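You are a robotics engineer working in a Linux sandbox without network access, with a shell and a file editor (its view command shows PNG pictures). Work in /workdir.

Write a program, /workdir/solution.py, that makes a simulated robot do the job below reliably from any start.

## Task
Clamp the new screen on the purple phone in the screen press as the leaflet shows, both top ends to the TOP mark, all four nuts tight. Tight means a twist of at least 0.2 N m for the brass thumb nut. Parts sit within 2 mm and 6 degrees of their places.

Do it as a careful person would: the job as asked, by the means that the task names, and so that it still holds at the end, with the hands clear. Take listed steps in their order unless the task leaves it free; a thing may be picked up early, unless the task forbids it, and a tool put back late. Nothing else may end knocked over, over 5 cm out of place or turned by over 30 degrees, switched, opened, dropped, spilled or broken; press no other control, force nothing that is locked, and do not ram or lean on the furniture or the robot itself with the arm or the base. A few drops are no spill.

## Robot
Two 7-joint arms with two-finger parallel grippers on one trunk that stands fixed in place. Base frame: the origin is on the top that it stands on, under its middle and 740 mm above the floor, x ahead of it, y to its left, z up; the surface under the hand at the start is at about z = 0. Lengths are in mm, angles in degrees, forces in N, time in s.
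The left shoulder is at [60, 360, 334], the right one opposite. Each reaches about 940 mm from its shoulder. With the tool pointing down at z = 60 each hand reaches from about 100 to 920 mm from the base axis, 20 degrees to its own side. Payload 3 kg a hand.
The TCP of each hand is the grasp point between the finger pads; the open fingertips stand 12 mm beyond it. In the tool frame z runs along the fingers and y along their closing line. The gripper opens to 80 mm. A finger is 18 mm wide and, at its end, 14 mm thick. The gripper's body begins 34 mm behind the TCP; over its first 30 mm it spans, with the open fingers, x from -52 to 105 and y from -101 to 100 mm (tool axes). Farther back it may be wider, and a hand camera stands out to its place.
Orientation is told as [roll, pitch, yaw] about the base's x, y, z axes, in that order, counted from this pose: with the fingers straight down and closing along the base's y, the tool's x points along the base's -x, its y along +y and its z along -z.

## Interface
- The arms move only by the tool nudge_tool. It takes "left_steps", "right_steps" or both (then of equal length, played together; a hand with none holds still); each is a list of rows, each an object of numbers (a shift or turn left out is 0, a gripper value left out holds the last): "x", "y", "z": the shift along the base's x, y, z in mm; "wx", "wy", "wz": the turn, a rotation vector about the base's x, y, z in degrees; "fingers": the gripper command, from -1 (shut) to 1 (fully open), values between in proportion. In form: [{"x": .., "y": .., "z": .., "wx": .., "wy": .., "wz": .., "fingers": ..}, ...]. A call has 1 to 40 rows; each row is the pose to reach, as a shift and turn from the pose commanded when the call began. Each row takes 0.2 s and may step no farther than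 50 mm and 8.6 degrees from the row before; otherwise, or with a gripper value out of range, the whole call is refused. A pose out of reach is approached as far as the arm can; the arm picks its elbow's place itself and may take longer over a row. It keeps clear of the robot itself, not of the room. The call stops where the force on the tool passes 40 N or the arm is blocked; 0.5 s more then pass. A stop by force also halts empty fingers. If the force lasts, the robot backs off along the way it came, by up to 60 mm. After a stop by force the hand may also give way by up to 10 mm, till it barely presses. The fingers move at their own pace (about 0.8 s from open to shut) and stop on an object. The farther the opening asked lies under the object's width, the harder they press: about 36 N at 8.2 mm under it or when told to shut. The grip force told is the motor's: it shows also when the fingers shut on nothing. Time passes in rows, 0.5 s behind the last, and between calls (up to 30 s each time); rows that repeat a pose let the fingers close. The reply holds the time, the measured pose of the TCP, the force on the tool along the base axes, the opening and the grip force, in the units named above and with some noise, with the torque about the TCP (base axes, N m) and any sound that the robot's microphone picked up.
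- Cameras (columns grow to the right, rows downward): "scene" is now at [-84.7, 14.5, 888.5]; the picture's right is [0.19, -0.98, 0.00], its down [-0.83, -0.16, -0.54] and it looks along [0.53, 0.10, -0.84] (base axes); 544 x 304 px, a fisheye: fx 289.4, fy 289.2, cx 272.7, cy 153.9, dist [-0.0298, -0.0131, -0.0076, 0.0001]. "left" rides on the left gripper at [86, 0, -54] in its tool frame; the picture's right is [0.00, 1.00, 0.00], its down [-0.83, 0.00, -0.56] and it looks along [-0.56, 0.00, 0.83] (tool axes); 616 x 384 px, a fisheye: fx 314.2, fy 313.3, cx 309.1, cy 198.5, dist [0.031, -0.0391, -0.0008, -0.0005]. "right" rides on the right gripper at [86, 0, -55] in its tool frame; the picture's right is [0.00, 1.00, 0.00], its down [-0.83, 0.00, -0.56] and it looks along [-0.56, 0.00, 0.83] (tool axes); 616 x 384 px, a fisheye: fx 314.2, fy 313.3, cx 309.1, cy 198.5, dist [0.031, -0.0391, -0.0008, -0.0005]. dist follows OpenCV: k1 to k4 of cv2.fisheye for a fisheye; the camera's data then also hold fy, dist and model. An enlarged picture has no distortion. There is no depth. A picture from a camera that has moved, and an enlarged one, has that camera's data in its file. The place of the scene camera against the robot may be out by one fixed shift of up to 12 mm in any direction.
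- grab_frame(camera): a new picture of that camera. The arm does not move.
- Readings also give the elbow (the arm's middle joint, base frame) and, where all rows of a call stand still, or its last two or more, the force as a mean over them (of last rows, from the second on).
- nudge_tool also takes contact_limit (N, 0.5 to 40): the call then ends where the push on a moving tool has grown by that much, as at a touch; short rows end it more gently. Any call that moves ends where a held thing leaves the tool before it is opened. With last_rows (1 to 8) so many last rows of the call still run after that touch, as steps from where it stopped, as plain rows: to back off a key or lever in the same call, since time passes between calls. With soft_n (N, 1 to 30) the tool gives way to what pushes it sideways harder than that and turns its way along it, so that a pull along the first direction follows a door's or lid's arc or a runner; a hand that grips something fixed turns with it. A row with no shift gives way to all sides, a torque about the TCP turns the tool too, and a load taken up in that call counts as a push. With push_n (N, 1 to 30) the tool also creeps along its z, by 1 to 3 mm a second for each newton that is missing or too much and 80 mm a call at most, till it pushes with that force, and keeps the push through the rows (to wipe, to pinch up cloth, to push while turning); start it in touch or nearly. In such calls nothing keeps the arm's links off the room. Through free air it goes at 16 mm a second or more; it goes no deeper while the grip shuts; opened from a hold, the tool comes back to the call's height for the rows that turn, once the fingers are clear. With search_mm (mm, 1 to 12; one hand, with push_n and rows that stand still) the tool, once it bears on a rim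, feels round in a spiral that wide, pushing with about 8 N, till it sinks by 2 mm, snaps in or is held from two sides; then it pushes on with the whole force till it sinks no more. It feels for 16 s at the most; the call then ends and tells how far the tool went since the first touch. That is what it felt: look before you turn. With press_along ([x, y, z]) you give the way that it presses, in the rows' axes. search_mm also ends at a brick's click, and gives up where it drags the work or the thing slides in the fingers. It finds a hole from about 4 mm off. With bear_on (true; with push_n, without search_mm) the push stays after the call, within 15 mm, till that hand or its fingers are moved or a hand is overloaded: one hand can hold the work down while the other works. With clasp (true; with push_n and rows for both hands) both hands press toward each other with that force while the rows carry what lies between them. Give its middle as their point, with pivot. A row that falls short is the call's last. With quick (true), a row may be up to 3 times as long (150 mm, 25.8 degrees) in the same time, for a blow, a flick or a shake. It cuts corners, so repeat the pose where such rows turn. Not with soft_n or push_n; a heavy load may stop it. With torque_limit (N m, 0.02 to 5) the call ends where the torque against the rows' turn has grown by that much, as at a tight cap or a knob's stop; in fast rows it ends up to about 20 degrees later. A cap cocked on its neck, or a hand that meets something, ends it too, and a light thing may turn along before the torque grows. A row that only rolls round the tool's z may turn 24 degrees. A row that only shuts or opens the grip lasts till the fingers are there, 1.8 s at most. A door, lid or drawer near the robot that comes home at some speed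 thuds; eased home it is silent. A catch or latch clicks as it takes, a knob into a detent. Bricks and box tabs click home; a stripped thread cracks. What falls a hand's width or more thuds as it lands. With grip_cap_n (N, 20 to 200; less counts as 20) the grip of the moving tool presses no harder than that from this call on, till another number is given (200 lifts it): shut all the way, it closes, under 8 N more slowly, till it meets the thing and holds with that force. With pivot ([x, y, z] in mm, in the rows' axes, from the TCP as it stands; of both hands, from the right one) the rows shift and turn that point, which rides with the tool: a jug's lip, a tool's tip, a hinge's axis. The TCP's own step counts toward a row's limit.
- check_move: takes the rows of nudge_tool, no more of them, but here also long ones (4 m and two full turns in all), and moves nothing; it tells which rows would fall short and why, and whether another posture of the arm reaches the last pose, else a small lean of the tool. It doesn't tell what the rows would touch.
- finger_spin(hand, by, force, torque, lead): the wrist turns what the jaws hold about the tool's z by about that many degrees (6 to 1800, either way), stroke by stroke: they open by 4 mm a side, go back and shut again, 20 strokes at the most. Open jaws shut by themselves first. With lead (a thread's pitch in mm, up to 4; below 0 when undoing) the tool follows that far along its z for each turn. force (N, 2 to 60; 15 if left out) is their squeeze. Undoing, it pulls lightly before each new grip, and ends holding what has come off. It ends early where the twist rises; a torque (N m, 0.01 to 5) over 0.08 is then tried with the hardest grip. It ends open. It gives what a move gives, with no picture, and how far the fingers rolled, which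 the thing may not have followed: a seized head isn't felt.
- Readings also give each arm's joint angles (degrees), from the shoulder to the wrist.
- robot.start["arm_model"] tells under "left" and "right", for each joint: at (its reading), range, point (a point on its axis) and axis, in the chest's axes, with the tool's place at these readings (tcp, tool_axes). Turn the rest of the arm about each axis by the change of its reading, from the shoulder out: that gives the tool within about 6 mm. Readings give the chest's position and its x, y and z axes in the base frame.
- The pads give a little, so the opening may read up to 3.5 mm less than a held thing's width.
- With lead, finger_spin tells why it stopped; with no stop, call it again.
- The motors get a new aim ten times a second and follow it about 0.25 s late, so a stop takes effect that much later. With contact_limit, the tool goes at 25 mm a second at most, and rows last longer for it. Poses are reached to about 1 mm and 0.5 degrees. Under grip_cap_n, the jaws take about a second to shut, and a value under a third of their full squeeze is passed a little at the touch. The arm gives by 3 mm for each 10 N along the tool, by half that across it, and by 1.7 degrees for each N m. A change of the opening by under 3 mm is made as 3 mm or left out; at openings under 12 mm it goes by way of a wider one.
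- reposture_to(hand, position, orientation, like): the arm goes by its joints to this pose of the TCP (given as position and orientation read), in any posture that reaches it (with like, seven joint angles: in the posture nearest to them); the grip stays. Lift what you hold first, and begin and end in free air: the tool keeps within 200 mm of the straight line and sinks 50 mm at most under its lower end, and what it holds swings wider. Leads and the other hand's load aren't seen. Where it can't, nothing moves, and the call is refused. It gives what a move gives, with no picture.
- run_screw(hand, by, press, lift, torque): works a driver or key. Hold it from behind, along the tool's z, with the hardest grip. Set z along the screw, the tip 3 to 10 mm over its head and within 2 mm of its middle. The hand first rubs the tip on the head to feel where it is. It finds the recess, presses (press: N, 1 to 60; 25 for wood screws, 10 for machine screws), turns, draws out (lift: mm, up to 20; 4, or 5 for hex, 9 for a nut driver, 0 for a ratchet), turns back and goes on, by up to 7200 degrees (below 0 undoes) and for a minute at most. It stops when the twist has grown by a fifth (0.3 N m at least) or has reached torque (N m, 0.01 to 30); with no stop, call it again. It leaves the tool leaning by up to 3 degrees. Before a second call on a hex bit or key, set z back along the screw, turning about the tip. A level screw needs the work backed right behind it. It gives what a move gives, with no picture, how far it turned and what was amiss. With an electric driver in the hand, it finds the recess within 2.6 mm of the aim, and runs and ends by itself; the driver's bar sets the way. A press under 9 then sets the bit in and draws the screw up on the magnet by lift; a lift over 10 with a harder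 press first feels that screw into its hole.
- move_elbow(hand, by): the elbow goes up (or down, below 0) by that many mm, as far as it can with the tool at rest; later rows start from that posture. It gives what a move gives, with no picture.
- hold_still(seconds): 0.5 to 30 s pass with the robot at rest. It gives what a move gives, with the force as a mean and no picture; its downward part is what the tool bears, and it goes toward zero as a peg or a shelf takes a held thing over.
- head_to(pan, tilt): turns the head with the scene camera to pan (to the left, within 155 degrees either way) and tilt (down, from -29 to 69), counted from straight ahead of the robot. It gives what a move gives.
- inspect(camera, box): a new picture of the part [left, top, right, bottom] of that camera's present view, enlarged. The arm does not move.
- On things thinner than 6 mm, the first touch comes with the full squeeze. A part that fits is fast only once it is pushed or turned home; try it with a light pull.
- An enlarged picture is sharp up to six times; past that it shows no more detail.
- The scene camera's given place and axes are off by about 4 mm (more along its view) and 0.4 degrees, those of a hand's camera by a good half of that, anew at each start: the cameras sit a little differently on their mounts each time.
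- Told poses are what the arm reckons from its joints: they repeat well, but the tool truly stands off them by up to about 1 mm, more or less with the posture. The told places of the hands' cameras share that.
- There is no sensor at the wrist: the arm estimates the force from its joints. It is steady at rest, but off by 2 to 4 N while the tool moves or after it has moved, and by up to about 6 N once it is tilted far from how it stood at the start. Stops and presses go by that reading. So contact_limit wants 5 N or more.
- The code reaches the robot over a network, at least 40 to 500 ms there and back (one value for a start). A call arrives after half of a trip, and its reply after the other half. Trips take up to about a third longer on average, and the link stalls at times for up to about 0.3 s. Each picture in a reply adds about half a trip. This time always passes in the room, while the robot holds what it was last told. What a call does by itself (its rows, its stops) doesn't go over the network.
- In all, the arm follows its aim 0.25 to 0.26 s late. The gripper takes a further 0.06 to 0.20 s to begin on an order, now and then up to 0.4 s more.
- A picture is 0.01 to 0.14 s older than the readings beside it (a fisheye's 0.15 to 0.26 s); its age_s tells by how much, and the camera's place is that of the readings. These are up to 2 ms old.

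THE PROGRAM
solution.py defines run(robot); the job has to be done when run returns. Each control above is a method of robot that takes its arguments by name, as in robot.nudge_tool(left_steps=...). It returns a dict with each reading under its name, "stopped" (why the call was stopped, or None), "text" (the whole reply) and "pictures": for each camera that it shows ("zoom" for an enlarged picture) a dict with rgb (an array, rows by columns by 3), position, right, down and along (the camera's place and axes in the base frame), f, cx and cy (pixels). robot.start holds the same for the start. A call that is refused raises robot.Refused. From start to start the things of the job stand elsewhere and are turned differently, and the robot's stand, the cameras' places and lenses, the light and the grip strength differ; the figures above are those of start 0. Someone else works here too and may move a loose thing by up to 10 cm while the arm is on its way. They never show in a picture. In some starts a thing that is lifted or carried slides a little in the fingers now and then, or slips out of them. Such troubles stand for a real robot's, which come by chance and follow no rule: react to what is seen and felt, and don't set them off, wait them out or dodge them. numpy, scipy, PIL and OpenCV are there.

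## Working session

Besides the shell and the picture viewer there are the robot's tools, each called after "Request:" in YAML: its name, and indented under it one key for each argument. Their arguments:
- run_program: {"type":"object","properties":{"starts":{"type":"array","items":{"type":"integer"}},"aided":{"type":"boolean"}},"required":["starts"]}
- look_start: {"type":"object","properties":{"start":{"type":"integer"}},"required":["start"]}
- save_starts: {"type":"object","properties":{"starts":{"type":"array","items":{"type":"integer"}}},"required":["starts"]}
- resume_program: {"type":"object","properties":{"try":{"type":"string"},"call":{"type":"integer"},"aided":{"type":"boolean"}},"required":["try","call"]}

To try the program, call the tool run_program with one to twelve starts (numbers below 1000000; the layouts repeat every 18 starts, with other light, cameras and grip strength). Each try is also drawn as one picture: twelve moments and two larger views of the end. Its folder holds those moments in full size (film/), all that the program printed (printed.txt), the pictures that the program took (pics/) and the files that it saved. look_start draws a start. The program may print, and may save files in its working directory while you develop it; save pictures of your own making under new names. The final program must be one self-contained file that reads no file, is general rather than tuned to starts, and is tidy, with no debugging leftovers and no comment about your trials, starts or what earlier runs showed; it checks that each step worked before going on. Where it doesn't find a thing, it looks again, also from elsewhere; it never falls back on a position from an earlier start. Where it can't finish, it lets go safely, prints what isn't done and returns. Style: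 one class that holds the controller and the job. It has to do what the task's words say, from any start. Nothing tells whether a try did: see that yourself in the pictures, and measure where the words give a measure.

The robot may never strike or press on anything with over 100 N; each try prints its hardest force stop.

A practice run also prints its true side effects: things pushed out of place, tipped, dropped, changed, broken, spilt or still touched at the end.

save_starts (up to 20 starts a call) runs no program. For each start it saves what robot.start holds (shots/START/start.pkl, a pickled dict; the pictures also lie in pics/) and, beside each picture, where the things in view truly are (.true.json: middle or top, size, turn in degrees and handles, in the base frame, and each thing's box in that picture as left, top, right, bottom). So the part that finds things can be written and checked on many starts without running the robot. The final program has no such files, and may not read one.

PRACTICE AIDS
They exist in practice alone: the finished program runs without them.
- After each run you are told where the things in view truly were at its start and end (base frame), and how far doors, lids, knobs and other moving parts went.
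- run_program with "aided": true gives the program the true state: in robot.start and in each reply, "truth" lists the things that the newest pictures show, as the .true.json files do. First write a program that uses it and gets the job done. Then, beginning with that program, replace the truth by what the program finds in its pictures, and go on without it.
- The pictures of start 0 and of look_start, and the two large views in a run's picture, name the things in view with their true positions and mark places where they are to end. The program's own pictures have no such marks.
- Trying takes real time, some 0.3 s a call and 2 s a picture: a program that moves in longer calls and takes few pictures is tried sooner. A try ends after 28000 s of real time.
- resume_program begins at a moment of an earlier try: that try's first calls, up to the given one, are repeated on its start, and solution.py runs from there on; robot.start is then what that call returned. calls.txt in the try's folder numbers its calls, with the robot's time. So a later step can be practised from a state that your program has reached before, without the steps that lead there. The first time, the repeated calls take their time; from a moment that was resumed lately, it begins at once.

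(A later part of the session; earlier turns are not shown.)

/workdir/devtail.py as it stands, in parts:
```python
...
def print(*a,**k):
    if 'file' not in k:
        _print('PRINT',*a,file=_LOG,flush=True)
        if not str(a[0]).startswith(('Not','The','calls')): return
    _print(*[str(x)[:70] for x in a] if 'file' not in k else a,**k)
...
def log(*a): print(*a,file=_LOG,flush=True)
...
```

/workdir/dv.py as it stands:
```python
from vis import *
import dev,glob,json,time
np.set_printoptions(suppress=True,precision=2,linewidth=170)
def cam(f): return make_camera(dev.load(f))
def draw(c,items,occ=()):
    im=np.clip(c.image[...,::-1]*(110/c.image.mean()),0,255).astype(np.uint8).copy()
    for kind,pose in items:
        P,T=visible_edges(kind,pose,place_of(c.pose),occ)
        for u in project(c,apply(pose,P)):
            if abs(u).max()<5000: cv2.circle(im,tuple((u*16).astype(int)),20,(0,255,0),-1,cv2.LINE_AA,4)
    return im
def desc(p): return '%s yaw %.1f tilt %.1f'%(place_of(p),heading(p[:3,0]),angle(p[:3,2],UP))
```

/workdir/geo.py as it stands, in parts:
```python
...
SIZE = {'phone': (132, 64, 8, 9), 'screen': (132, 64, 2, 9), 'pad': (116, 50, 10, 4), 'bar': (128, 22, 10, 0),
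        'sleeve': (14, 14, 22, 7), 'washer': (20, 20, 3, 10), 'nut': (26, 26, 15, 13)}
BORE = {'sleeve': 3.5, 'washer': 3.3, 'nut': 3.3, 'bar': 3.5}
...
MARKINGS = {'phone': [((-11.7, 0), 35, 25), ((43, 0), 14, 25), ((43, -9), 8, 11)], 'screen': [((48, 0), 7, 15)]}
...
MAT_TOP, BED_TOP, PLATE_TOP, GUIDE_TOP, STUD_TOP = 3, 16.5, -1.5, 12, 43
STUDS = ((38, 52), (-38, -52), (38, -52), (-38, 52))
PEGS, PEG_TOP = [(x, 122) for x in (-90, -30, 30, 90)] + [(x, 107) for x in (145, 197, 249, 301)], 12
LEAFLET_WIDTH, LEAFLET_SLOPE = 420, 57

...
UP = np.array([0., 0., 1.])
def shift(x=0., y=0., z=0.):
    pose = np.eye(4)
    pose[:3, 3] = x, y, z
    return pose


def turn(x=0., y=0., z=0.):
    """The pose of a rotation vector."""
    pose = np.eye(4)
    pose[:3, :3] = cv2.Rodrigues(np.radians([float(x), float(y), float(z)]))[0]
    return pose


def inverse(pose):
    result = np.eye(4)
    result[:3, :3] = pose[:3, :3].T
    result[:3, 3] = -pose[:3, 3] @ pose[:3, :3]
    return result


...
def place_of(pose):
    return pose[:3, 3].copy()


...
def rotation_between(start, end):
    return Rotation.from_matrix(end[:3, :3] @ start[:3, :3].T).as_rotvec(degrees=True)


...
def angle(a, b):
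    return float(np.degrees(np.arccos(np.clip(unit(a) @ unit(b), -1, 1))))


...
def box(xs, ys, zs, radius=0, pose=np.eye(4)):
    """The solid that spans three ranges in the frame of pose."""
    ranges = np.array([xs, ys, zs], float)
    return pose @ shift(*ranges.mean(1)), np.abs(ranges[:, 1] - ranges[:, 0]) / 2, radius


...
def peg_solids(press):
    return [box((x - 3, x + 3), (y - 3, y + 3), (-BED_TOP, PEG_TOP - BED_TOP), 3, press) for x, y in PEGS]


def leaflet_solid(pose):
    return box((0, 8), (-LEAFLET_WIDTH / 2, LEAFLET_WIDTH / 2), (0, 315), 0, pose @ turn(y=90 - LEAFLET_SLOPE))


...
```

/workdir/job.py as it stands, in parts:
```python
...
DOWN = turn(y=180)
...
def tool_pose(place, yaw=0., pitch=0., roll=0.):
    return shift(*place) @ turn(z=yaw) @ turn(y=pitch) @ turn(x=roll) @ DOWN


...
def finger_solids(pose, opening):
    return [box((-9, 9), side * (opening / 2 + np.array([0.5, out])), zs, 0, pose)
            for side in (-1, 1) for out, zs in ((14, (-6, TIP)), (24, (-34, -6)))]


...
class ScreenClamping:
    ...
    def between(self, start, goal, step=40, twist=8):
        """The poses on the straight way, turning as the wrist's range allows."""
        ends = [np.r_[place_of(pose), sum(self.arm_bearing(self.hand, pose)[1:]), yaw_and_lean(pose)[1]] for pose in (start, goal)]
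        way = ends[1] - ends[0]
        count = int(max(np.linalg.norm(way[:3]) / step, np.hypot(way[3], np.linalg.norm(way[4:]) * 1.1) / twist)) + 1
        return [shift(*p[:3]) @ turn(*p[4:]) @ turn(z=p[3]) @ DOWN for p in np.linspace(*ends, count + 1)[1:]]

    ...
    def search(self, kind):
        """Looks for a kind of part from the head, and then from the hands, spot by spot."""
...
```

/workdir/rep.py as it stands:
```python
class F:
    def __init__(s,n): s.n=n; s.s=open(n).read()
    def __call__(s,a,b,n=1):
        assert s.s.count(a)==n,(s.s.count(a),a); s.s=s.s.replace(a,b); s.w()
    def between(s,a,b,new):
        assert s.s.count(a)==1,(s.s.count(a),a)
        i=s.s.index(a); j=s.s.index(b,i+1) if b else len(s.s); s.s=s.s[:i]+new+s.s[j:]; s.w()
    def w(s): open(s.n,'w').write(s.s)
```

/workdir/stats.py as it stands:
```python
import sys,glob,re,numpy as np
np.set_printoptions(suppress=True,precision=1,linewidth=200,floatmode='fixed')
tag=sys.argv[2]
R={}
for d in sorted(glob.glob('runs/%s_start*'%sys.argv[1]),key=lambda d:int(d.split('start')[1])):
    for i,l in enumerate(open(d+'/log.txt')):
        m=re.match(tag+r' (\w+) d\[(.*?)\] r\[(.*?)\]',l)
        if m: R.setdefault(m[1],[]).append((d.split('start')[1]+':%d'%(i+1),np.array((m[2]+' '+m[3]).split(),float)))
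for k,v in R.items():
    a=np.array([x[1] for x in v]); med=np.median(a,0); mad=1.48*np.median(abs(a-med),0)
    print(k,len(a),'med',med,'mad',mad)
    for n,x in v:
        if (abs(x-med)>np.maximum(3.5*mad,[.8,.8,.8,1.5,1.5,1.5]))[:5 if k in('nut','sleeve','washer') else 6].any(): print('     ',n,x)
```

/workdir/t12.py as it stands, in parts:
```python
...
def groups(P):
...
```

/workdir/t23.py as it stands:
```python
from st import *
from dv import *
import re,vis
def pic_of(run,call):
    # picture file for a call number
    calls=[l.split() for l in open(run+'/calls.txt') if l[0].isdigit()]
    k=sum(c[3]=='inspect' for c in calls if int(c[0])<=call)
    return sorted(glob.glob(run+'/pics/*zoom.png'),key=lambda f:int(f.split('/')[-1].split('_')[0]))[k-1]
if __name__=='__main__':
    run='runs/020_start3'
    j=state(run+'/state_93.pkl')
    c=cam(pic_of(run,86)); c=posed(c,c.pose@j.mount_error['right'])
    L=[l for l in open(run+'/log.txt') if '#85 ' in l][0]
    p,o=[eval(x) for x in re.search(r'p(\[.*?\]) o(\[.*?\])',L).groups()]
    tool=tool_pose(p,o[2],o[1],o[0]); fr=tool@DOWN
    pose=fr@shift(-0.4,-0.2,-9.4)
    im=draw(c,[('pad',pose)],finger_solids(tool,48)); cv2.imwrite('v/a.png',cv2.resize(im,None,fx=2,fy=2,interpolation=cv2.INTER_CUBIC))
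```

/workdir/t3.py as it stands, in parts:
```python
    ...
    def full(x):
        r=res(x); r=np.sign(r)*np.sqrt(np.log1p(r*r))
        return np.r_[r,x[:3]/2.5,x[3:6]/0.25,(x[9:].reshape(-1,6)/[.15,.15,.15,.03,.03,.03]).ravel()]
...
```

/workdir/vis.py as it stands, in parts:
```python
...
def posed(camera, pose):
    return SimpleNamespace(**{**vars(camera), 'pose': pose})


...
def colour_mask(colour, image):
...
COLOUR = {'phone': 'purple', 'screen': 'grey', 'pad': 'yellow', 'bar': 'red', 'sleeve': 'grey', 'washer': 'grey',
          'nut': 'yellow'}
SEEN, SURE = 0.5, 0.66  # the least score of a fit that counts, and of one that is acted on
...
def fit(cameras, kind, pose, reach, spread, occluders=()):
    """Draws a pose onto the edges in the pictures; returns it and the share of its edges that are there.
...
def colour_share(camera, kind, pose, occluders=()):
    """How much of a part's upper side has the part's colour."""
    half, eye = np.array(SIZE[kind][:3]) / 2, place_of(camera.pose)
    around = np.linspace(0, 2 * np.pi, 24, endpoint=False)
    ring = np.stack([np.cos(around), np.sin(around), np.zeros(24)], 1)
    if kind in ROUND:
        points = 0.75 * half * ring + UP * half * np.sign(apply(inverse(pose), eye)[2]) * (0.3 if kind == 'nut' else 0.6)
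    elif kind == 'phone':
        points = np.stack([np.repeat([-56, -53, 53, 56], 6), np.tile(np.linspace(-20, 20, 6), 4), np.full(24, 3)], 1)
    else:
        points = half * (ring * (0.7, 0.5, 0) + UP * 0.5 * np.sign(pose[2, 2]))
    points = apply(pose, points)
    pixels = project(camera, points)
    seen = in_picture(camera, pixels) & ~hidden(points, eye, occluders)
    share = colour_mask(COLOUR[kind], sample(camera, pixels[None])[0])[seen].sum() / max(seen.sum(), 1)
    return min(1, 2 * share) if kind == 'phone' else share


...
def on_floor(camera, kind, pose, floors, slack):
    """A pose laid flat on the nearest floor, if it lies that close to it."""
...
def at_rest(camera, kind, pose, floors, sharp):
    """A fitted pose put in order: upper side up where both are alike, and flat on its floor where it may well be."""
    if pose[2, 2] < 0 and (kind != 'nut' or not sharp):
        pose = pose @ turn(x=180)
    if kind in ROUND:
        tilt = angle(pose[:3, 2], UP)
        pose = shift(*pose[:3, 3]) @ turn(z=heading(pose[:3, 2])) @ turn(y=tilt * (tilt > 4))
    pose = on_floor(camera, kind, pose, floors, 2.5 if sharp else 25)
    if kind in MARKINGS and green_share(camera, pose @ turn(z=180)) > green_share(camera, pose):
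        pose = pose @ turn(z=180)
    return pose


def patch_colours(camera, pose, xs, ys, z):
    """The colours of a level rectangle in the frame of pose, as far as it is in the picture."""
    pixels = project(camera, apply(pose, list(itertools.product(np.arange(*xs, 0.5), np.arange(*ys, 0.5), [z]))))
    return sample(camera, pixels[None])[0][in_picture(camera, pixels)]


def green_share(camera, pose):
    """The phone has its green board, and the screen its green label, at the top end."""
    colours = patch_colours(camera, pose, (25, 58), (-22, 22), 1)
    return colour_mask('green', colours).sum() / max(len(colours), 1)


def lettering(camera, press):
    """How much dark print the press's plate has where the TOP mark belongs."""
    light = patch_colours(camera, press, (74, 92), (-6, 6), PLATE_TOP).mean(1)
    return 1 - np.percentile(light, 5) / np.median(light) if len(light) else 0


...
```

```bash
cd /workdir && sed -n 672,745p runs/020_start7/log.txt | grep -v "inspect\|  fit " | cut -c1-250; grep -n "PLAN.*sleeve staging\|met something" runs/020_start5/log.txt runs/020_start14/log.txt runs/020_start13/log.txt runs/020_start2/log.txt | cut -c1-210
```

```text
      TEXT ['fingers rolled: 720.0', 'strokes: 5']
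   #459 t1016 nudge_tool r  p[260.9, -102.0, 69.4] o[0.1, 0.6, 60.4] F[-0.5, -1.1, 1.3] w37.6 g0 el[132, -287, 644] q7=-3 q4=168
   #460 t1017 nudge_tool r {'contact_limit': 8} p[260.8, -103.9, 70.1] o[-0.1, -0.1, 60.4] F[0.0, -0.8, 1.2] w37.6 g0 el[130, -288, 645] q7=-2 q4=168
FELT d[-0.56 -0.6  -0.2 ] r[ 0.04 -0.14  0.  ]
   #461 t1067 finger_spin r {'hand': 'right', 'by': 720, 'force': 15, 'torque': 0.3, 'lead': 1} p[260.8, -101.7, 68.6] o[0.0, -0.8, 60.3] F[-0.1, -0.9, 0.0] w39.5 g0 el[137, -289, 643] q7=1 q4=168
      TEXT ['fingers rolled: 720.0', 'strokes: 6']
   #462 t1068 nudge_tool r {'contact_limit': 8} p[261.0, -103.4, 68.6] o[0.2, -0.1, 60.3] F[0.3, -0.6, 0.4] w39.5 g0 el[136, -290, 644] q7=-1 q4=168
FELT d[-0.36 -0.1   0.3 ] r[0.19 0.12 0.  ]
   #463 t1118 finger_spin r {'hand': 'right', 'by': 720, 'force': 15, 'torque': 0.3, 'lead': 1} p[257.8, -104.1, 70.5] o[0.1, -0.3, 60.1] F[-0.4, -0.9, -0.1] w37.6 g0 el[131, -291, 645] q7=-0 q4=169
      TEXT ['fingers rolled: 720.0', 'strokes: 6']
   #464 t1120 nudge_tool r {'contact_limit': 8} p[261.3, -103.7, 66.3] o[0.1, -0.3, 60.1] F[-0.6, -0.3, 0.7] w37.6 g0 el[141, -289, 643] q7=2 q4=168
FELT d[-0.06 -0.4   0.  ] r[ 0.31 -0.06 -0.  ]
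   #465 t1155 finger_spin r {'hand': 'right', 'by': 720, 'force': 15, 'torque': 0.3, 'lead': 1} p[257.6, -106.5, 66.7] o[0.0, 0.0, 95.1] F[0.0, -0.5, 1.1] w37.6 g0 el[140, -292, 643] q7=-31 q4=168 STOP the twist at the wrist rose to the torque asked 
      TEXT ['fingers rolled: 136.0', 'strokes: 5', 'stopped: the twist at the wrist rose to the torque asked for']
   #466 t1158 nudge_tool r  p[257.3, -105.8, 95.2] o[0.0, 0.0, 95.0] F[-0.1, -0.7, 0.7] w37.6 g0 el[81, -300, 654] q7=-51 q4=170
   #468 t1159 nudge_tool r  p[261.4, -103.4, 142.5] o[0.0, -0.2, 90.1] F[-0.7, -0.4, 0.5] w79.4 g0 el[14, -328, 656] q7=-54 q4=169
PRINT-ish PRESS MOVED [313. -65.] [309. -67.]
SEAT nut None
PRINT the nut does not sit in its place yet
   #471 t1161 nudge_tool r  p[261.4, -103.4, 142.5] o[0.0, -0.2, 90.1] F[-0.7, -0.3, 0.5] w79.4 g0 el[15, -328, 656] q7=-54 q4=169
SEAT nut None
   #474 t1166 nudge_tool r  p[460.1, -360.5, 270.1] o[-0.1, 0.3, 0.1] F[-1.5, -0.1, 0.5] w79.4 g0 el[25, -313, 655] q7=-8 q4=150
   #475 t1169 nudge_tool r  p[369.6, -359.4, 659.9] o[-0.1, 0.0, 0.1] F[0.1, -0.1, 0.4] w79.4 g0 el[-35, -299, 640] q7=-10 q4=100
   #476 t1170 move_elbow r {'hand': 'right', 'by': 250} p[369.6, -359.6, 659.8] o[-0.1, 0.0, 0.1] F[0.1, -0.2, 0.4] w79.4 g0 el[-35, -299, 641] q7=-10 q4=100
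      TEXT ['right hand out of reach, approached as far as the arm can: row 1']
   #477 t1172 nudge_tool l  p[440.3, 361.3, 349.9] o[0.0, 0.3, 0.0] F[-2.1, 2.7, -0.9] w80.2 g0 el[-26, 300, 643] q7=-9 q4=146
   #478 t1174 nudge_tool l  p[460.4, 359.9, 269.9] o[0.0, 0.1, 0.1] F[-2.3, -1.0, 0.1] w80.2 g0 el[25, 315, 656] q7=-8 q4=150
   #480 t1176 nudge_tool l  p[421.1, 141.7, 209.8] o[0.0, 0.1, 0.1] F[-1.8, 1.1, -0.7] w80.2 g0 el[55, 302, 655] q7=21 q4=150
   #481 t1178 nudge_tool l  p[384.1, -43.6, 159.4] o[-0.1, 0.3, -7.9] F[-2.2, 1.7, 0.4] w80.2 g0 el[205, 299, 620] q7=59 q4=133
   #482 t1180 nudge_tool l  p[344.9, -61.8, 158.0] o[0.1, -0.1, -62.9] F[-1.4, 1.0, 0.2] w80.2 g0 el[219, 308, 615] q7=15 q4=134
   #483 t1182 nudge_tool l  p[311.2, -78.2, 155.5] o[0.0, -0.1, -109.9] F[-1.7, 1.6, -1.0] w80.2 g0 el[247, 318, 599] q7=-22 q4=134
   #484 t1184 nudge_tool l  p[283.9, -92.0, 154.2] o[0.1, 0.0, -148.7] F[-1.8, 1.0, -1.2] w80.2 g0 el[273, 322, 578] q7=-51 q4=133
   #485 t1186 move_elbow l {'hand': 'left', 'by': 250} p[283.9, -92.0, 153.6] o[0.0, 0.0, -148.6] F[-2.0, 1.9, -1.7] w80.2 g0 el[183, 273, 624] q7=-70 q4=136
      TEXT ['left hand out of reach, approached as far as the arm can: row 1']
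   #486 t1188 nudge_tool l  p[261.3, -103.3, 152.9] o[0.1, 0.2, -179.8] F[-1.8, 2.1, -0.7] w80.2 g0 el[194, 274, 619] q7=-94 q4=135
STOCK 0.5s
   #489 t1190 nudge_tool l  p[261.1, -103.0, 247.4] o[-0.1, -0.1, -179.8] F[-2.3, 1.5, 0.6] w80.2 g0 el[71, 280, 651] q7=-117 q4=133
STOCK 0.7s
PRINT the nut is not where it was
===== recover call 490
   #492 t1193 nudge_tool l  p[261.2, -103.2, 252.4] o[-0.1, -0.1, 179.7] F[-2.2, 1.8, 0.2] w80.2 g0 el[63, 279, 651] q7=-119 q4=133
   #494 t1196 nudge_tool l  p[399.0, 11.7, 173.8] o[0.0, -0.3, -156.5] F[-1.3, 1.3, 0.3] w80.2 g0 el[165, 315, 640] q7=-102 q4=140
   #495 t1198 nudge_tool l  p[417.4, 116.4, 203.3] o[0.2, 0.0, -109.8] F[-1.4, 2.3, -1.4] w80.2 g0 el[59, 288, 653] q7=-88 q4=148
   #496 t1200 nudge_tool l  p[438.5, 237.5, 236.7] o[0.0, 0.2, -54.9] F[-1.9, 3.4, 0.6] w80.2 g0 el[12, 259, 641] q7=-57 q4=152
   #497 t1202 nudge_tool l  p[459.8, 360.0, 270.0] o[-0.1, 0.1, -0.5] F[-0.8, 0.9, -0.3] w80.2 g0 el[30, 233, 634] q7=-22 q4=149
   #498 t1205 nudge_tool l  p[370.2, 364.9, 629.8] o[0.0, 0.1, -0.1] F[-2.3, 0.1, -2.5] w80.2 g0 el[-22, 227, 621] q7=-23 q4=107
   #499 t1206 move_elbow l {'hand': 'left', 'by': 250} p[370.0, 365.2, 629.7] o[0.0, 0.1, 0.0] F[-2.6, 1.1, -0.6] w80.2 g0 el[-51, 307, 636] q7=-9 q4=107
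      TEXT ['left hand out of reach, approached as far as the arm can: row 1']
   #500 t1209 nudge_tool r  p[460.0, -360.2, 270.0] o[-0.1, 0.0, 0.1] F[-0.8, -0.6, 0.9] w79.4 g0 el[25, -310, 655] q7=-9 q4=150
   #502 t1213 nudge_tool r  p[438.7, -402.1, 102.3] o[0.0, -0.1, 90.0] F[0.6, -1.0, 2.0] w79.4 g0 el[152, -372, 647] q7=-96 q4=160
STOCK 0.9s 
     nut [ 436.38 -399.83   10.5 ] yaw -148.2 tilt 0.0 0.99 TRUE [361.0, -104.0, 58.0] yaw -145.0 tilt 0
PLAN True nut direct right cost 0.62 pick [ 436.38 -399.83   18.3 ] yaw 1.8 lean [ 0. -0.] put [ 261.36 -103.3    65.3 ] yaw 0.0 lean [ 0. -0.]
   #507 t1219 nudge_tool r  p[436.6, -399.9, 49.3] o[0.0, 0.1, 1.8] F[0.3, -0.2, 1.6] w33.1 g0 el[211, -373, 623] q7=-9 q4=158
   #509 t1223 nudge_tool r {'contact_limit': 8} p[437.8, -399.5, 24.1] o[0.1, 0.1, 1.8] F[-0.3, -0.3, 0.8] w33.1 g1 el[238, -376, 607] q7=-10 q4=157 STOP stopped in row 16 (right hand): F changed by as much as was asked; the commanded pose now 
FELT d[1.08 0.22 5.8 ] r[ 0.1   0.1  -0.05]
PRINT a finger met something beside the nut
===== recover call 509
   #511 t1227 nudge_tool r  p[436.4, -399.6, 124.8] o[0.0, 0.1, 1.8] F[-0.5, 0.1, 0.7] w33.1 g0 el[125, -368, 654] q7=-8 q4=160
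   #513 t1229 nudge_tool r  p[435.9, -399.8, 106.1] o[0.0, -0.2, 0.0] F[-0.2, -0.1, 0.4] w79.4 g0 el[146, -369, 649] q7=-6 q4=160
runs/020_start5/log.txt:265:PLAN True sleeve staging right cost 11.24 pick [460.42 228.    14.6 ] yaw -9.0 lean [0.31 1.98] put [427.76  34.54  16.81] yaw 0.0 lean [-0.  2.]
runs/020_start5/log.txt:283:PLAN True sleeve staging right cost 12.11 pick [428.67  35.58  16.71] yaw -0.8 lean [0.03 2.  ] put [427.76  34.54  16.81] yaw 0.0 lean [-0.  2.]
runs/020_start5/log.txt:301:PLAN True sleeve staging right cost 11.80 pick [428.32  34.11  16.85] yaw -0.3 lean [0.01 2.  ] put [427.76  34.54  16.81] yaw 0.0 lean [-0.  2.]
runs/020_start5/log.txt:319:PLAN True sleeve staging right cost 11.99 pick [428.33  35.15  16.76] yaw 0.0 lean [-0.  2.] put [427.76  34.54  16.81] yaw 0.0 lean [-0.  2.]
runs/020_start5/log.txt:337:PLAN True sleeve staging right cost 12.07 pick [427.17  35.73  16.72] yaw -0.2 lean [-0.01 -2.  ] put [427.29  34.54  16.81] yaw -0.0 lean [ 0. -2.]
runs/020_start5/log.txt:355:PLAN True sleeve staging right cost 11.84 pick [427.96  35.73  16.83] yaw -0.5 lean [0.02 2.  ] put [427.76  34.54  16.81] yaw 0.0 lean [-0.  2.]
runs/020_start5/log.txt:373:PLAN True sleeve staging right cost 12.22 pick [427.07  35.65  16.66] yaw 179.7 lean [-0.01 -2.  ] put [427.29  34.54  16.81] yaw 180.0 lean [-0. -2.]
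runs/020_start5/log.txt:381:PRINT a finger met something beside the sleeve
runs/020_start5/log.txt:389:PLAN True sleeve staging right cost 11.59 pick [426.9   35.64  16.95] yaw -0.3 lean [-0.01 -2.  ] put [427.29  34.54  16.81] yaw 0.0 lean [ 0. -2.]
runs/020_start5/log.txt:407:PLAN True sleeve staging right cost 12.18 pick [428.17  34.88  16.67] yaw 0.0 lean [-0.  2.] put [427.76  34.54  16.81] yaw 0.0 lean [-0.  2.]
runs/020_start5/log.txt:425:PLAN True sleeve staging right cost 12.31 pick [427.79  34.69  16.61] yaw -0.4 lean [0.01 2.  ] put [427.76  34.54  16.81] yaw 0.0 lean [-0.  2.]
runs/020_start5/log.txt:443:PLAN True sleeve staging right cost 11.94 pick [427.53  35.51  16.79] yaw -0.4 lean [-0.01 -2.  ] put [427.29  34.54  16.81] yaw 0.0 lean [ 0. -2.]
runs/020_start5/log.txt:461:PLAN True sleeve staging right cost 11.98 pick [428.09  36.61  16.77] yaw -0.0 lean [0. 2.] put [427.76  34.54  16.81] yaw 0.0 lean [-0.  2.]
runs/020_start14/log.txt:276:PLAN True sleeve staging right cost 12.84 pick [458.83  14.49  13.37] yaw -1.9 lean [-0.07 -2.  ] put [427.77 -24.94  16.81] yaw 0.0 lean [ 0. -2.]
runs/020_start14/log.txt:294:PLAN True sleeve staging right cost 13.01 pick [428.83 -24.62  16.28] yaw -0.1 lean [-0. -2.] put [427.77 -24.94  16.81] yaw 0.0 lean [ 0. -2.]
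runs/020_start14/log.txt:312:PLAN True sleeve staging right cost 13.10 pick [428.23 -24.73  16.24] yaw -0.1 lean [0. 2.] put [428.23 -24.94  16.81] yaw 0.0 lean [-0.  2.]
runs/020_start14/log.txt:330:PLAN True sleeve staging right cost 12.69 pick [428.08 -24.71  16.43] yaw -0.2 lean [0.01 2.  ] put [428.23 -24.94  16.81] yaw 0.0 lean [-0.  2.]
runs/020_start14/log.txt:348:PLAN True sleeve staging right cost 13.04 pick [428.59 -24.68  16.27] yaw 0.0 lean [-0.  2.] put [428.23 -24.94  16.81] yaw 0.0 lean [-0.  2.]
runs/020_start14/log.txt:366:PLAN True sleeve staging right cost 13.04 pick [428.03 -24.92  16.27] yaw 0.1 lean [ 0. -2.] put [427.77 -24.94  16.81] yaw -0.0 lean [-0. -2.]
runs/020_start14/log.txt:384:PLAN True sleeve staging right cost 13.15 pick [427.48 -24.06  16.22] yaw 0.0 lean [ 0. -2.] put [427.77 -24.94  16.81] yaw -0.0 lean [-0. -2.]
runs/020_start14/log.txt:402:PLAN True sleeve staging right cost 13.01 pick [427.96 -24.58  16.29] yaw 0.1 lean [ 0. -2.] put [427.77 -24.94  16.81] yaw -0.0 lean [-0. -2.]
runs/020_start14/log.txt:420:PLAN True sleeve staging right cost 12.67 pick [428.78 -25.3   16.44] yaw -0.0 lean [0. 2.] put [428.23 -24.94  16.81] yaw 0.0 lean [-0.  2.]
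runs/020_start14/log.txt:438:PLAN True sleeve staging right cost 12.76 pick [428.1  -25.08  16.4 ] yaw -0.5 lean [0.02 2.  ] put [428.23 -24.94  16.81] yaw 0.0 lean [-0.  2.]
runs/020_start14/log.txt:456:PLAN True sleeve staging right cost 12.94 pick [428.   -24.22  16.32] yaw 0.2 lean [-0.01  2.  ] put [428.23 -24.94  16.81] yaw -0.0 lean [0. 2.]
runs/020_start14/log.txt:474:PLAN True sleeve staging right cost 12.80 pick [428.86 -23.98  16.38] yaw -0.3 lean [0.01 2.  ] put [428.23 -24.94  16.81] yaw 0.0 lean [-0.  2.]
runs/020_start13/log.txt:249:PLAN True sleeve staging right cost 11.39 pick [513.71 -18.52  14.17] yaw 0.3 lean [ 0.01 -2.  ] put [434.11 134.1   16.81] yaw -0.0 lean [-0. -2.]
runs/020_start13/log.txt:256:PRINT a finger met something beside the sleeve
runs/020_start13/log.txt:263:PLAN True sleeve staging right cost 12.00 pick [513.78 -18.43  13.76] yaw 0.4 lean [ 0.01 -2.  ] put [434.11 134.1   16.81] yaw 0.0 lean [ 0. -2.]
runs/020_start13/log.txt:270:PRINT a finger met something beside the sleeve
runs/020_start13/log.txt:277:PLAN True sleeve staging right cost 11.56 pick [513.74 -18.36  13.96] yaw 0.4 lean [ 0.02 -2.  ] put [434.11 134.1   16.81] yaw 0.0 lean [ 0. -2.]
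runs/020_start13/log.txt:284:PRINT a finger met something beside the sleeve
runs/020_start13/log.txt:291:PLAN True sleeve staging right cost 11.83 pick [513.84 -18.43  13.84] yaw 0.4 lean [ 0.01 -2.  ] put [434.11 134.1   16.81] yaw 0.0 lean [ 0. -2.]
runs/020_start13/log.txt:298:PRINT a finger met something beside the sleeve
runs/020_start13/log.txt:305:PLAN True sleeve staging right cost 11.50 pick [513.76 -18.23  13.99] yaw 0.5 lean [ 0.02 -2.  ] put [434.11 134.1   16.81] yaw -0.0 lean [-0. -2.]
runs/020_start13/log.txt:324:PLAN True sleeve staging right cost 8.42 pick [429.84 134.27  19.23] yaw -0.4 lean [ -0.17 -26.  ] put [426.7  134.1   21.94] yaw 180.0 lean [  0.   -49.26]
runs/020_start2/log.txt:288:PLAN True sleeve staging right cost 11.43 pick [466.61 251.35  14.16] yaw 8.3 lean [ 0.29 -1.98] put [427.01  35.14  16.81] yaw -0.0 lean [-0. -2.]
runs/020_start2/log.txt:306:PLAN True sleeve staging right cost 7.63 pick [422.09  34.58  20.37] yaw -0.4 lean [ -0.17 -26.  ] put [419.64 170.14  21.95] yaw 180.0 lean [  0.   -49.57]
```

```bash
cd /workdir && tail -42 runs/021_start13/solution.py | cut -c1-200 | head -40; cut -c1-230 runs/021_start13/log.txt | head -40
```

```text
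        f=getattr(s._r,n)
        if n!='check_move': return f
        def g(**k):
            r=f(**k); C.robot_text=r['text'][:250]; return r
        return g
RESUME=None
SKIP=0
_agenda=C.agenda
C.agenda=lambda s:_agenda(s)[SKIP:]
def job(j): j.run()
def run(robot):
    robot=_Robot(robot); t0=_t.time()
    try:
        if RESUME:
            j=C.__new__(C); vars(j).update(_pk.loads(RESUME)); j.robot,j.reading=robot,dict(robot.start)
        else: j=C(robot)
        job(j)
    except Exception:
        log(_tb.format_exc()); _print(_tb.format_exc()[-150:])
    print('calls',_N,'cpu %.0f real %.0f'%(_t.process_time(),_t.time()-t0))


def job(j):
    j.aim['left']=j.tool('left'); j.hand='left'
    def rp(pose,swivel=0):
        q=list(j.reading['left_joint angles']); log('before',q)
        b=j.arm_bearing('left',pose)[0]
        q[0],q[2]=-b-swivel,swivel
        y,l=yaw_and_lean(pose)
        yaw,pitch,roll=Rotation.from_matrix((pose@DOWN)[:3,:3]).as_euler('ZYX',degrees=True)
        r=j.call('reposture_to',hand='left',position=[float(v) for v in place_of(pose)],orientation=[float(roll),float(pitch),float(yaw)],like=[float(v) for v in q])
        log('like',q,'after',j.reading['left_joint angles'],err(j.tool(),pose)); j.aim['left']=pose
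    rp(j.tool())
    j.follow([j.aim['left']]*2); log(err(j.tool(),j.aim['left']))
    P=j.between(j.aim['left'],j.gate())
    for i in range(0,len(P),4):
        j.follow(P[i:i+4]); log(j.reading['left_joint angles'])
        if j.reading['left_elbow'][1]>400: rp(j.aim['left'])
    rp(j.gate()); rp(PARKED['left']); rp(j.gate()); rp(j.gate(),20)

before [-87.5, 15.7, 119.6, 148.7, -21.1, 40.9, -23.0]
   #1 t1350 reposture_to l {'hand': 'left', 'position': [417.4, 120.5, 203.9], 'orientation': [0.2000000000000003, -0.2000000000000003, -72.2], 'like': [33.84990976582069, 15.7, 0.0, 148.7, -21.1, 40.9, -23.0]} p[417.2, 120.6, 203
like [33.84990976582069, 15.7, 0, 148.7, -21.1, 40.9, -23.0] after [32.2, -8.2, 1.7, 149.4, 0.2, 38.5, -38.6] d[-0.2  0.1  0. ] r[ 0.1   0.03 -0.1 ]
   #2 t1351 nudge_tool l  p[417.3, 120.6, 203.9] o[0.2, -0.1, -72.3] F[3.3, 0.1, -2.8] w80.0 g0 el[90, 338, 659] q7=-39 q4=149
d[-0.1  0.1  0. ] r[ 0.1   0.03 -0.1 ]
   #3 t1353 nudge_tool l  p[434.6, 216.6, 230.3] o[0.0, 0.0, -43.0] F[0.2, 1.6, -2.2] w80.0 g0 el[52, 367, 660] q7=-21 q4=153
[23.0, -16.4, -2.1, 153.1, -0.9, 43.3, -21.4]
   #4 t1354 nudge_tool l  p[451.2, 312.3, 256.5] o[-0.2, -0.2, -14.5] F[0.3, 0.1, -0.4] w80.0 g0 el[27, 376, 659] q7=-6 q4=153
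[12.5, -20.9, -5.7, 152.8, -2.4, 47.9, -5.7]
   #5 t1356 nudge_tool l  p[460.0, 360.9, 269.9] o[-0.2, -0.2, -0.1] F[0.3, 2.5, -3.5] w80.0 g0 el[23, 375, 658] q7=2 q4=151
[7.1, -21.3, -7.3, 150.8, -3.2, 50.1, 2.3]
before [7.1, -21.3, -7.3, 150.8, -3.2, 50.1, 2.3]
   #6 t1357 reposture_to l {'hand': 'left', 'position': [460.0, 360.0, 270.0], 'orientation': [0.0, -1.2722218725854067e-14, 0.0], 'like': [-0.0, -21.3, 0.0, 150.8, -3.2, 50.1, 2.3]} p[460.0, 360.1, 270.0] o[-0.1, -0.2, -0.3] F[0.
like [-0.0, -21.3, 0, 150.8, -3.2, 50.1, 2.3] after [1.9, -21.1, -1.9, 150.8, -0.8, 50.1, 0.3] d[0.  0.1 0. ] r[-0.1 -0.2 -0.3]
before [1.9, -21.1, -1.9, 150.8, -0.8, 50.1, 0.3]
   #7 t1359 reposture_to l {'hand': 'left', 'position': [370.0, 365.0, 630.0], 'orientation': [0.0, -1.2722218725854067e-14, 0.0], 'like': [-0.9243434763783037, -21.1, 0.0, 150.8, -0.8, 50.1, 0.3]} p[369.3, 365.2, 630.4] o[-0.1, -
like [-0.9243434763783037, -21.1, 0, 150.8, -0.8, 50.1, 0.3] after [-0.1, -35.8, -0.5, 107.5, -0.2, 108.1, -0.4] d[-0.7  0.2  0.4] r[-0.1 -0.1  0.2]
before [-0.1, -35.8, -0.5, 107.5, -0.2, 108.1, -0.4]
   #8 t1362 reposture_to l {'hand': 'left', 'position': [460.0, 360.0, 270.0], 'orientation': [0.0, -1.2722218725854067e-14, 0.0], 'like': [-0.0, -35.8, 0.0, 107.5, -0.2, 108.1, -0.4]} p[460.7, 359.4, 270.4] o[0.3, 0.1, 0.1] F[1.8
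like [-0.0, -35.8, 0, 107.5, -0.2, 108.1, -0.4] after [43.5, -28.0, -43.0, 149.6, -23.6, 54.2, 18.5] d[ 0.7 -0.6  0.4] r[0.3 0.1 0.1]
before [43.5, -28.0, -43.0, 149.6, -23.6, 54.2, 18.5]
   #9 t1364 reposture_to l {'hand': 'left', 'position': [460.0, 360.0, 270.0], 'orientation': [0.0, -1.2722218725854067e-14, 0.0], 'like': [-20.0, -28.0, 20.0, 149.6, -23.6, 54.2, 18.5]} p[460.3, 359.9, 270.4] o[-0.1, -0.3, 0.0] F
like [-20.0, -28.0, 20, 149.6, -23.6, 54.2, 18.5] after [-2.4, -21.2, 2.3, 150.9, 1.3, 50.0, -1.0] d[ 0.3 -0.1  0.4] r[-0.1 -0.3 -0. ]
PRINT calls {'calls': 9, 'pics': 0} cpu 2 real 27
```

```bash
cd /workdir && mkdir -p bak && cp geo.py vis.py job.py bak/ && cat > e_a.py <<'E'
from rep import F
g=F('geo.py')
g("""        'sleeve': (14, 14, 22, 7), 'washer': (20, 20, 3, 10), 'nut': (26, 26, 15, 13)}""",
  """        'sleeve': (14, 14, 22, 7), 'washer': (20, 20, 3, 10), 'nut': (26, 26, 15, 13), 'squeezed pad': (116, 48, 10, 4)}""")
g("""PEGS, PEG_TOP = [(x, 122) for x in (-90, -30, 30, 90)] + [(x, 107) for x in (145, 197, 249, 301)], 12
""","""PEGS, PEG_TOP = [(x, 122) for x in (-90, -30, 30, 90)] + [(x, 110) for x in (146, 198, 250, 302)], 12
# The ribs on which the flat parts are laid out: their places along the part, and their half sizes.
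RIBS, RIB_TOP = {'phone': ((-39.5, 39.5), 3.5, 24), 'screen': ((-39.5, 39.5), 3.5, 24), 'washer': ((0,), 4.5, 12.5)}, 10
""")
g("box((x - 3, x + 3), (y - 3, y + 3), (-BED_TOP, PEG_TOP - BED_TOP), 3, press)","box((x - 7, x + 7), (y - 7, y + 7), (-BED_TOP, PEG_TOP - BED_TOP), 7, press)")
g("return box((0, 8), (-LEAFLET","return box((-4, 8), (-LEAFLET")
v=F('vis.py')
v("""          'nut': 'yellow'}""","""          'nut': 'yellow', 'squeezed pad': 'yellow'}""")
v("""    elif kind == 'phone':
        points = np.stack([np.repeat([-56, -53, 53, 56], 6), np.tile(np.linspace(-20, 20, 6), 4), np.full(24, 3)], 1)
""","""    elif kind in MARKINGS:  # these two differ most at their ends
        ends = (53, 56) if kind == 'phone' else (58, 61)
        points = np.array(list(itertools.product(np.outer((-1, 1), ends).flat, np.linspace(-20, 20, 6), [half[2] - 1])))
""")
v("""    pose = on_floor(camera, kind, pose, floors, 2.5 if sharp else 25)
    if kind in MARKINGS and green_share(camera, pose @ turn(z=180)) > green_share(camera, pose):
        pose = pose @ turn(z=180)
    return pose
""","""    return top_end_first(camera, kind, on_floor(camera, kind, pose, floors, 2.5 if sharp else 25))
""")
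v.between("def green_share(camera, pose):","def lettering",'''def top_end_first(camera, kind, pose):
    """The pose with its x toward the phone's green board or the screen's green label."""
    def green_share(way):
        colours = patch_colours(camera, way, (25, 58), (-22, 22), 1)
        return colour_mask('green', colours).sum() / max(len(colours), 1)

    return max((pose, pose @ turn(z=180)), key=green_share) if kind in MARKINGS else pose


''')
E
python e_a.py && cat > t27.py <<'E'
from t23 import *
import sys
def cases(run,kind):
    L=open(run+'/log.txt').read().split('\n'); st=None; pos={}
    for i,l in enumerate(L):
        m=re.match(r'===== .* call (\d+)',l)
        if m: st=m[1]
        m=re.search(r'#(\d+) t\d+ \w+ ([lr]) .*?p(\[.*?\]) o(\[.*?\]).* w([\d.]+)',l)
        if m: h={'l':'left','r':'right'}[m[2]]; p,o,w=eval(m[3]),eval(m[4]),float(m[5])
        m=re.search(r'#(\d+) inspect',l)
        if m: pic=int(m[1])
        m=re.match(r'CAL (\w+) d\[(.*?)\] r\[(.*?)\]',l)
        if m: pos[m[1]]=shift(*map(float,m[2].split()))@turn(*map(float,m[3].split()))
        m=re.match(r'INHAND %s d\[(.*?)\] r\[(.*?)\] now \[(.*?)\] yaw (\S+)'%kind,l)
        if m:
            d,r,now=[np.array(x.split(),float) for x in m.groups()[:3]]
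            c=cam(pic_of(run,pic)); c=posed(c,c.pose@pos[h]); tool=tool_pose(p,o[2],o[1],o[0])
            yield i+1,pic,c,tool,w,now-d,float(m[4])-r[2],d,r
if __name__=='__main__':
  for run in sorted(glob.glob('runs/020_*')):
    for ln,pic,c,tool,w,e,yaw,d,r in cases(run,'pad'):
        fr=tool@DOWN; c=posed(c,inverse(fr)@c.pose); exp=shift(*e)@turn(z=yaw); out=''
        for k in ('pad','squeezed pad'):
            p,s=fit([c],k,exp,2,(4,2,3,.2,3,1),finger_solids(DOWN,w)); out+='  %s %s %.2f'%(place_of(p)-e,rotation_between(exp,p),s)
        print(run[9:],pic,w,out)
E
python t27.py
```

```text
start0 89 48.0   [ 0.9   0.86 -0.98] [ 0.02 -1.3  -0.12] 0.77  [-0.75  0.78  1.02] [ 0.02 -0.06 -0.16] 0.84
start1 103 48.0   [ 1.86  0.6  -2.16] [ 0.01 -1.05  0.19] 0.77  [ 0.34  0.48 -0.29] [0.   0.17 0.13] 0.85
start11 72 47.9   [ 1.54 -0.48 -1.84] [-0.01 -1.21 -0.36] 0.80  [ 0.4  -0.16 -0.02] [-0.01  0.07 -0.  ] 0.86
start13 84 47.9   [ 1.34 -0.11 -1.94] [ 0.01 -0.99  0.05] 0.78  [-0.24 -0.27 -0.09] [ 0.    0.18 -0.19] 0.85
start14 96 48.1   [ 1.71 -0.3  -2.96] [ 0.02 -1.12  0.14] 0.78  [ 0.34 -0.25 -1.04] [0.01 0.12 0.24] 0.83
start15 112 48.1   [ 0.61  0.22 -0.7 ] [ 0.02 -0.41 -0.09] 0.75  [ 0.26 -0.53 -0.18] [ 0.01 -0.07 -0.1 ] 0.90
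start2 86 48.0   [ 1.75  0.05 -2.26] [ 0.02 -1.22 -0.08] 0.76  [ 0.26  0.06 -0.32] [ 0.01  0.03 -0.08] 0.84
start3 86 47.7   [ 2.08 -0.37 -2.78] [-0.02 -1.09 -0.48] 0.79  [ 0.69 -0.07 -1.02] [ 0.   0.1 -0.1] 0.85
start5 89 48.1   [ 1.08 -0.46 -1.88] [-0.01 -1.18 -0.51] 0.80  [-0.29 -0.28 -0.11] [ 0.01  0.   -0.12] 0.85
start7 87 48.3   [ 1.56 -0.63 -1.41] [-0.01 -0.82 -0.28] 0.78  [ 0.05 -0.6   0.62] [ 0.    0.46 -0.19] 0.84
start9 84 47.8   [ 1.93 -0.01 -2.18] [-0.02 -1.13 -0.33] 0.81  [ 0.59  0.28 -0.5 ] [ 0.01 -0.01  0.06] 0.88
```

```bash
cd /workdir && python stats.py 020 INHAND | sed -n '/^washer/,/^nut/p'; python - <<'E'
from t27 import *
for run in sorted(glob.glob('runs/020_*')):
    for ln,pic,c,tool,w,e,yaw,d,r in cases(run,'washer'):
        if angle(tool[:3,2],-UP)>3: print(run[9:],ln,pic,w,'lean %.0f'%angle(tool[:3,2],-UP),e,d,r)
E
sed -n 515,535p runs/020_start0/log.txt | cut -c1-200
```

```text
washer 36 med [ 0.0 -0.1  0.8  0.0 -0.0  0.0] mad [0.0 0.6 0.6 0.1 0.1 0.0]
      1:444 [ 5.6  1.6 -2.1  0.4 -0.0 -0.0]
      1:537 [ 4.7  0.3 -2.2  0.7 -4.3 -0.1]
      1:569 [ 0.0  1.9  1.3  2.0 -0.6  0.0]
      2:566 [-0.0  1.0  0.6  1.5 -1.8 -0.1]
      3:482 [ 0.0 -0.7  0.8 -2.6 -0.9  0.5]
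      3:514 [-0.0 -0.5  1.5 -2.3 -0.1 -0.0]
      3:544 [ 0.0 -0.5  1.3 -1.6 -1.1 -0.0]
      9:446 [ 0.6  1.3  1.4  0.5 -6.2  0.0]
      9:478 [-0.0  1.5  1.6  0.8 -7.2  0.0]
      9:509 [ 0.7 -0.5  1.8 -0.1 -6.6 -0.0]
      11:435 [-0.0 -0.1  0.8  2.3 -0.1 -0.5]
nut 43 med [0.0 0.0 0.4 0.0 0.1 0.0] mad [0.0 0.8 0.4 0.0 0.1 0.0]
start1 506 352 18.7 lean 12 [ -2.48   0.22 -10.21] [ 0.   -0.05  1.31] [ 0.03  0.02 -0.17]
start1 537 375 17.8 lean 12 [-1.8   0.27 -9.44] [ 4.74  0.3  -2.18] [ 0.72 -4.34 -0.12]
start11 435 292 18.5 lean 12 [-1.72  0.17 -9.55] [-0.   -0.08  0.85] [ 2.26 -0.13 -0.48]
start2 498 349 17.8 lean 12 [-2.02 -0.76 -9.28] [ 0.   -0.69  1.36] [ 0.01  0.   -0.07]
start3 451 303 18.6 lean 18 [-2.87 -0.34 -8.32] [-0.   -0.21  0.41] [-0.13 -0.01  1.03]
start3 482 325 18.2 lean 12 [-1.35  0.05 -9.42] [ 0.   -0.7   0.81] [-2.63 -0.86  0.51]
   #353 out of reach [ 267.02 -323.21   21.3 ] yaw 134.8 lean [0. 0.] left hand would fall short: row 5, 6, 7, 8 (row 5: the arm would meet the other arm; short by 5.0 mm and 7.0 degrees; another post
   #354 out of reach [ 267.02 -323.21   21.3 ] yaw 134.8 lean [0. 0.] left hand would fall short: row 2, 3, 4, 5, 6, 7, 8, 9 (row 2: the arm would meet the other arm; short by 4.0 mm and 4.0 degrees; 
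PLAN False washer direct left cost 1.49 pick [ 267.02 -323.21   21.3 ] yaw 134.8 lean [0. 0.] put [364.95  22.66  58.3 ] yaw 179.9 lean [0. 0.]
   #355 out of reach [ 267.02 -323.21   21.3 ] yaw -45.2 lean [-0. -0.] left hand would fall short: row 11, 12, 13, 14, 15, 16, 17, 18, 19 (row 11: the arm would meet the other arm; short by 2.0 mm an
   #356 out of reach [ 267.02 -323.21   21.3 ] yaw -45.2 lean [-0. -0.] left hand would fall short: row 2, 3, 4, 5, 6, 7, 8, 9, 10, 11, 12, 13, 14, 15, 16, 17, 18, 19, 20, 21, 22 (row 2: the arm would
PLAN False washer direct left cost 1.49 pick [ 267.02 -323.21   21.3 ] yaw -45.2 lean [-0. -0.] put [364.95  22.66  58.3 ] yaw -0.1 lean [-0. -0.]
PLAN True washer direct left cost 1.54 pick [ 267.02 -323.21   21.03] yaw -165.2 lean [-3.07 11.6 ] put [364.95  22.66  58.03] yaw 179.9 lean [ 0.03 12.  ]
   #360 t446 nudge_tool l  p[273.0, -322.3, 49.0] o[0.1, -11.9, -165.3] F[0.9, 0.1, 2.1] w27.1 g0 el[70, 50, 437] q7=-122 q4=80
   #361 inspect {'camera': 'left', 'box': [225, 164, 386, 326]}
  fit sight_again washer 0.64 d[-0.04 -0.34 -0.02] r[ 0. -0.  0.]
  fit sight_again washer 0.96 d[-0.06 -0.65  0.01] r[-0.01  0.01  0.  ]
   #362 t449 nudge_tool l {'contact_limit': 8} p[266.7, -323.3, 21.1] o[0.1, -11.9, -165.3] F[0.3, 0.9, 2.6] w27.1 g0 el[62, 44, 416] q7=-123 q4=78
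FELT d[-0.3   0.24  0.07] r[-0.07 -0.12 -0.11]
   #363 t450 nudge_tool l {'grip_cap_n': 200} p[266.7, -323.3, 21.1] o[0.1, -11.9, -165.3] F[0.4, 1.2, 2.8] w17.6 g36 el[62, 44, 416] q7=-123 q4=78
   #364 t452 nudge_tool l  p[267.3, -323.5, 59.6] o[0.1, -11.9, -165.3] F[-0.2, 1.2, -0.8] w17.6 g36 el[69, 53, 446] q7=-121 q4=81
   #366 t456 nudge_tool l  p[363.1, 24.2, 82.6] o[0.3, -11.9, -180.0] F[0.0, 0.9, 1.1] w17.6 g36 el[93, 169, 597] q7=-167 q4=138
   #367 inspect {'camera': 'left', 'box': [115, 0, 499, 384]}
   #368 inspect {'camera': 'left', 'box': [219, 208, 395, 384]}
  fit sight_in_hand washer 0.40 d[-0.04 -0.57  0.25] r[ 0.01 -0.03 -0.03]
PRINT the washer is not to be seen in the fingers
===== recover call 368
```

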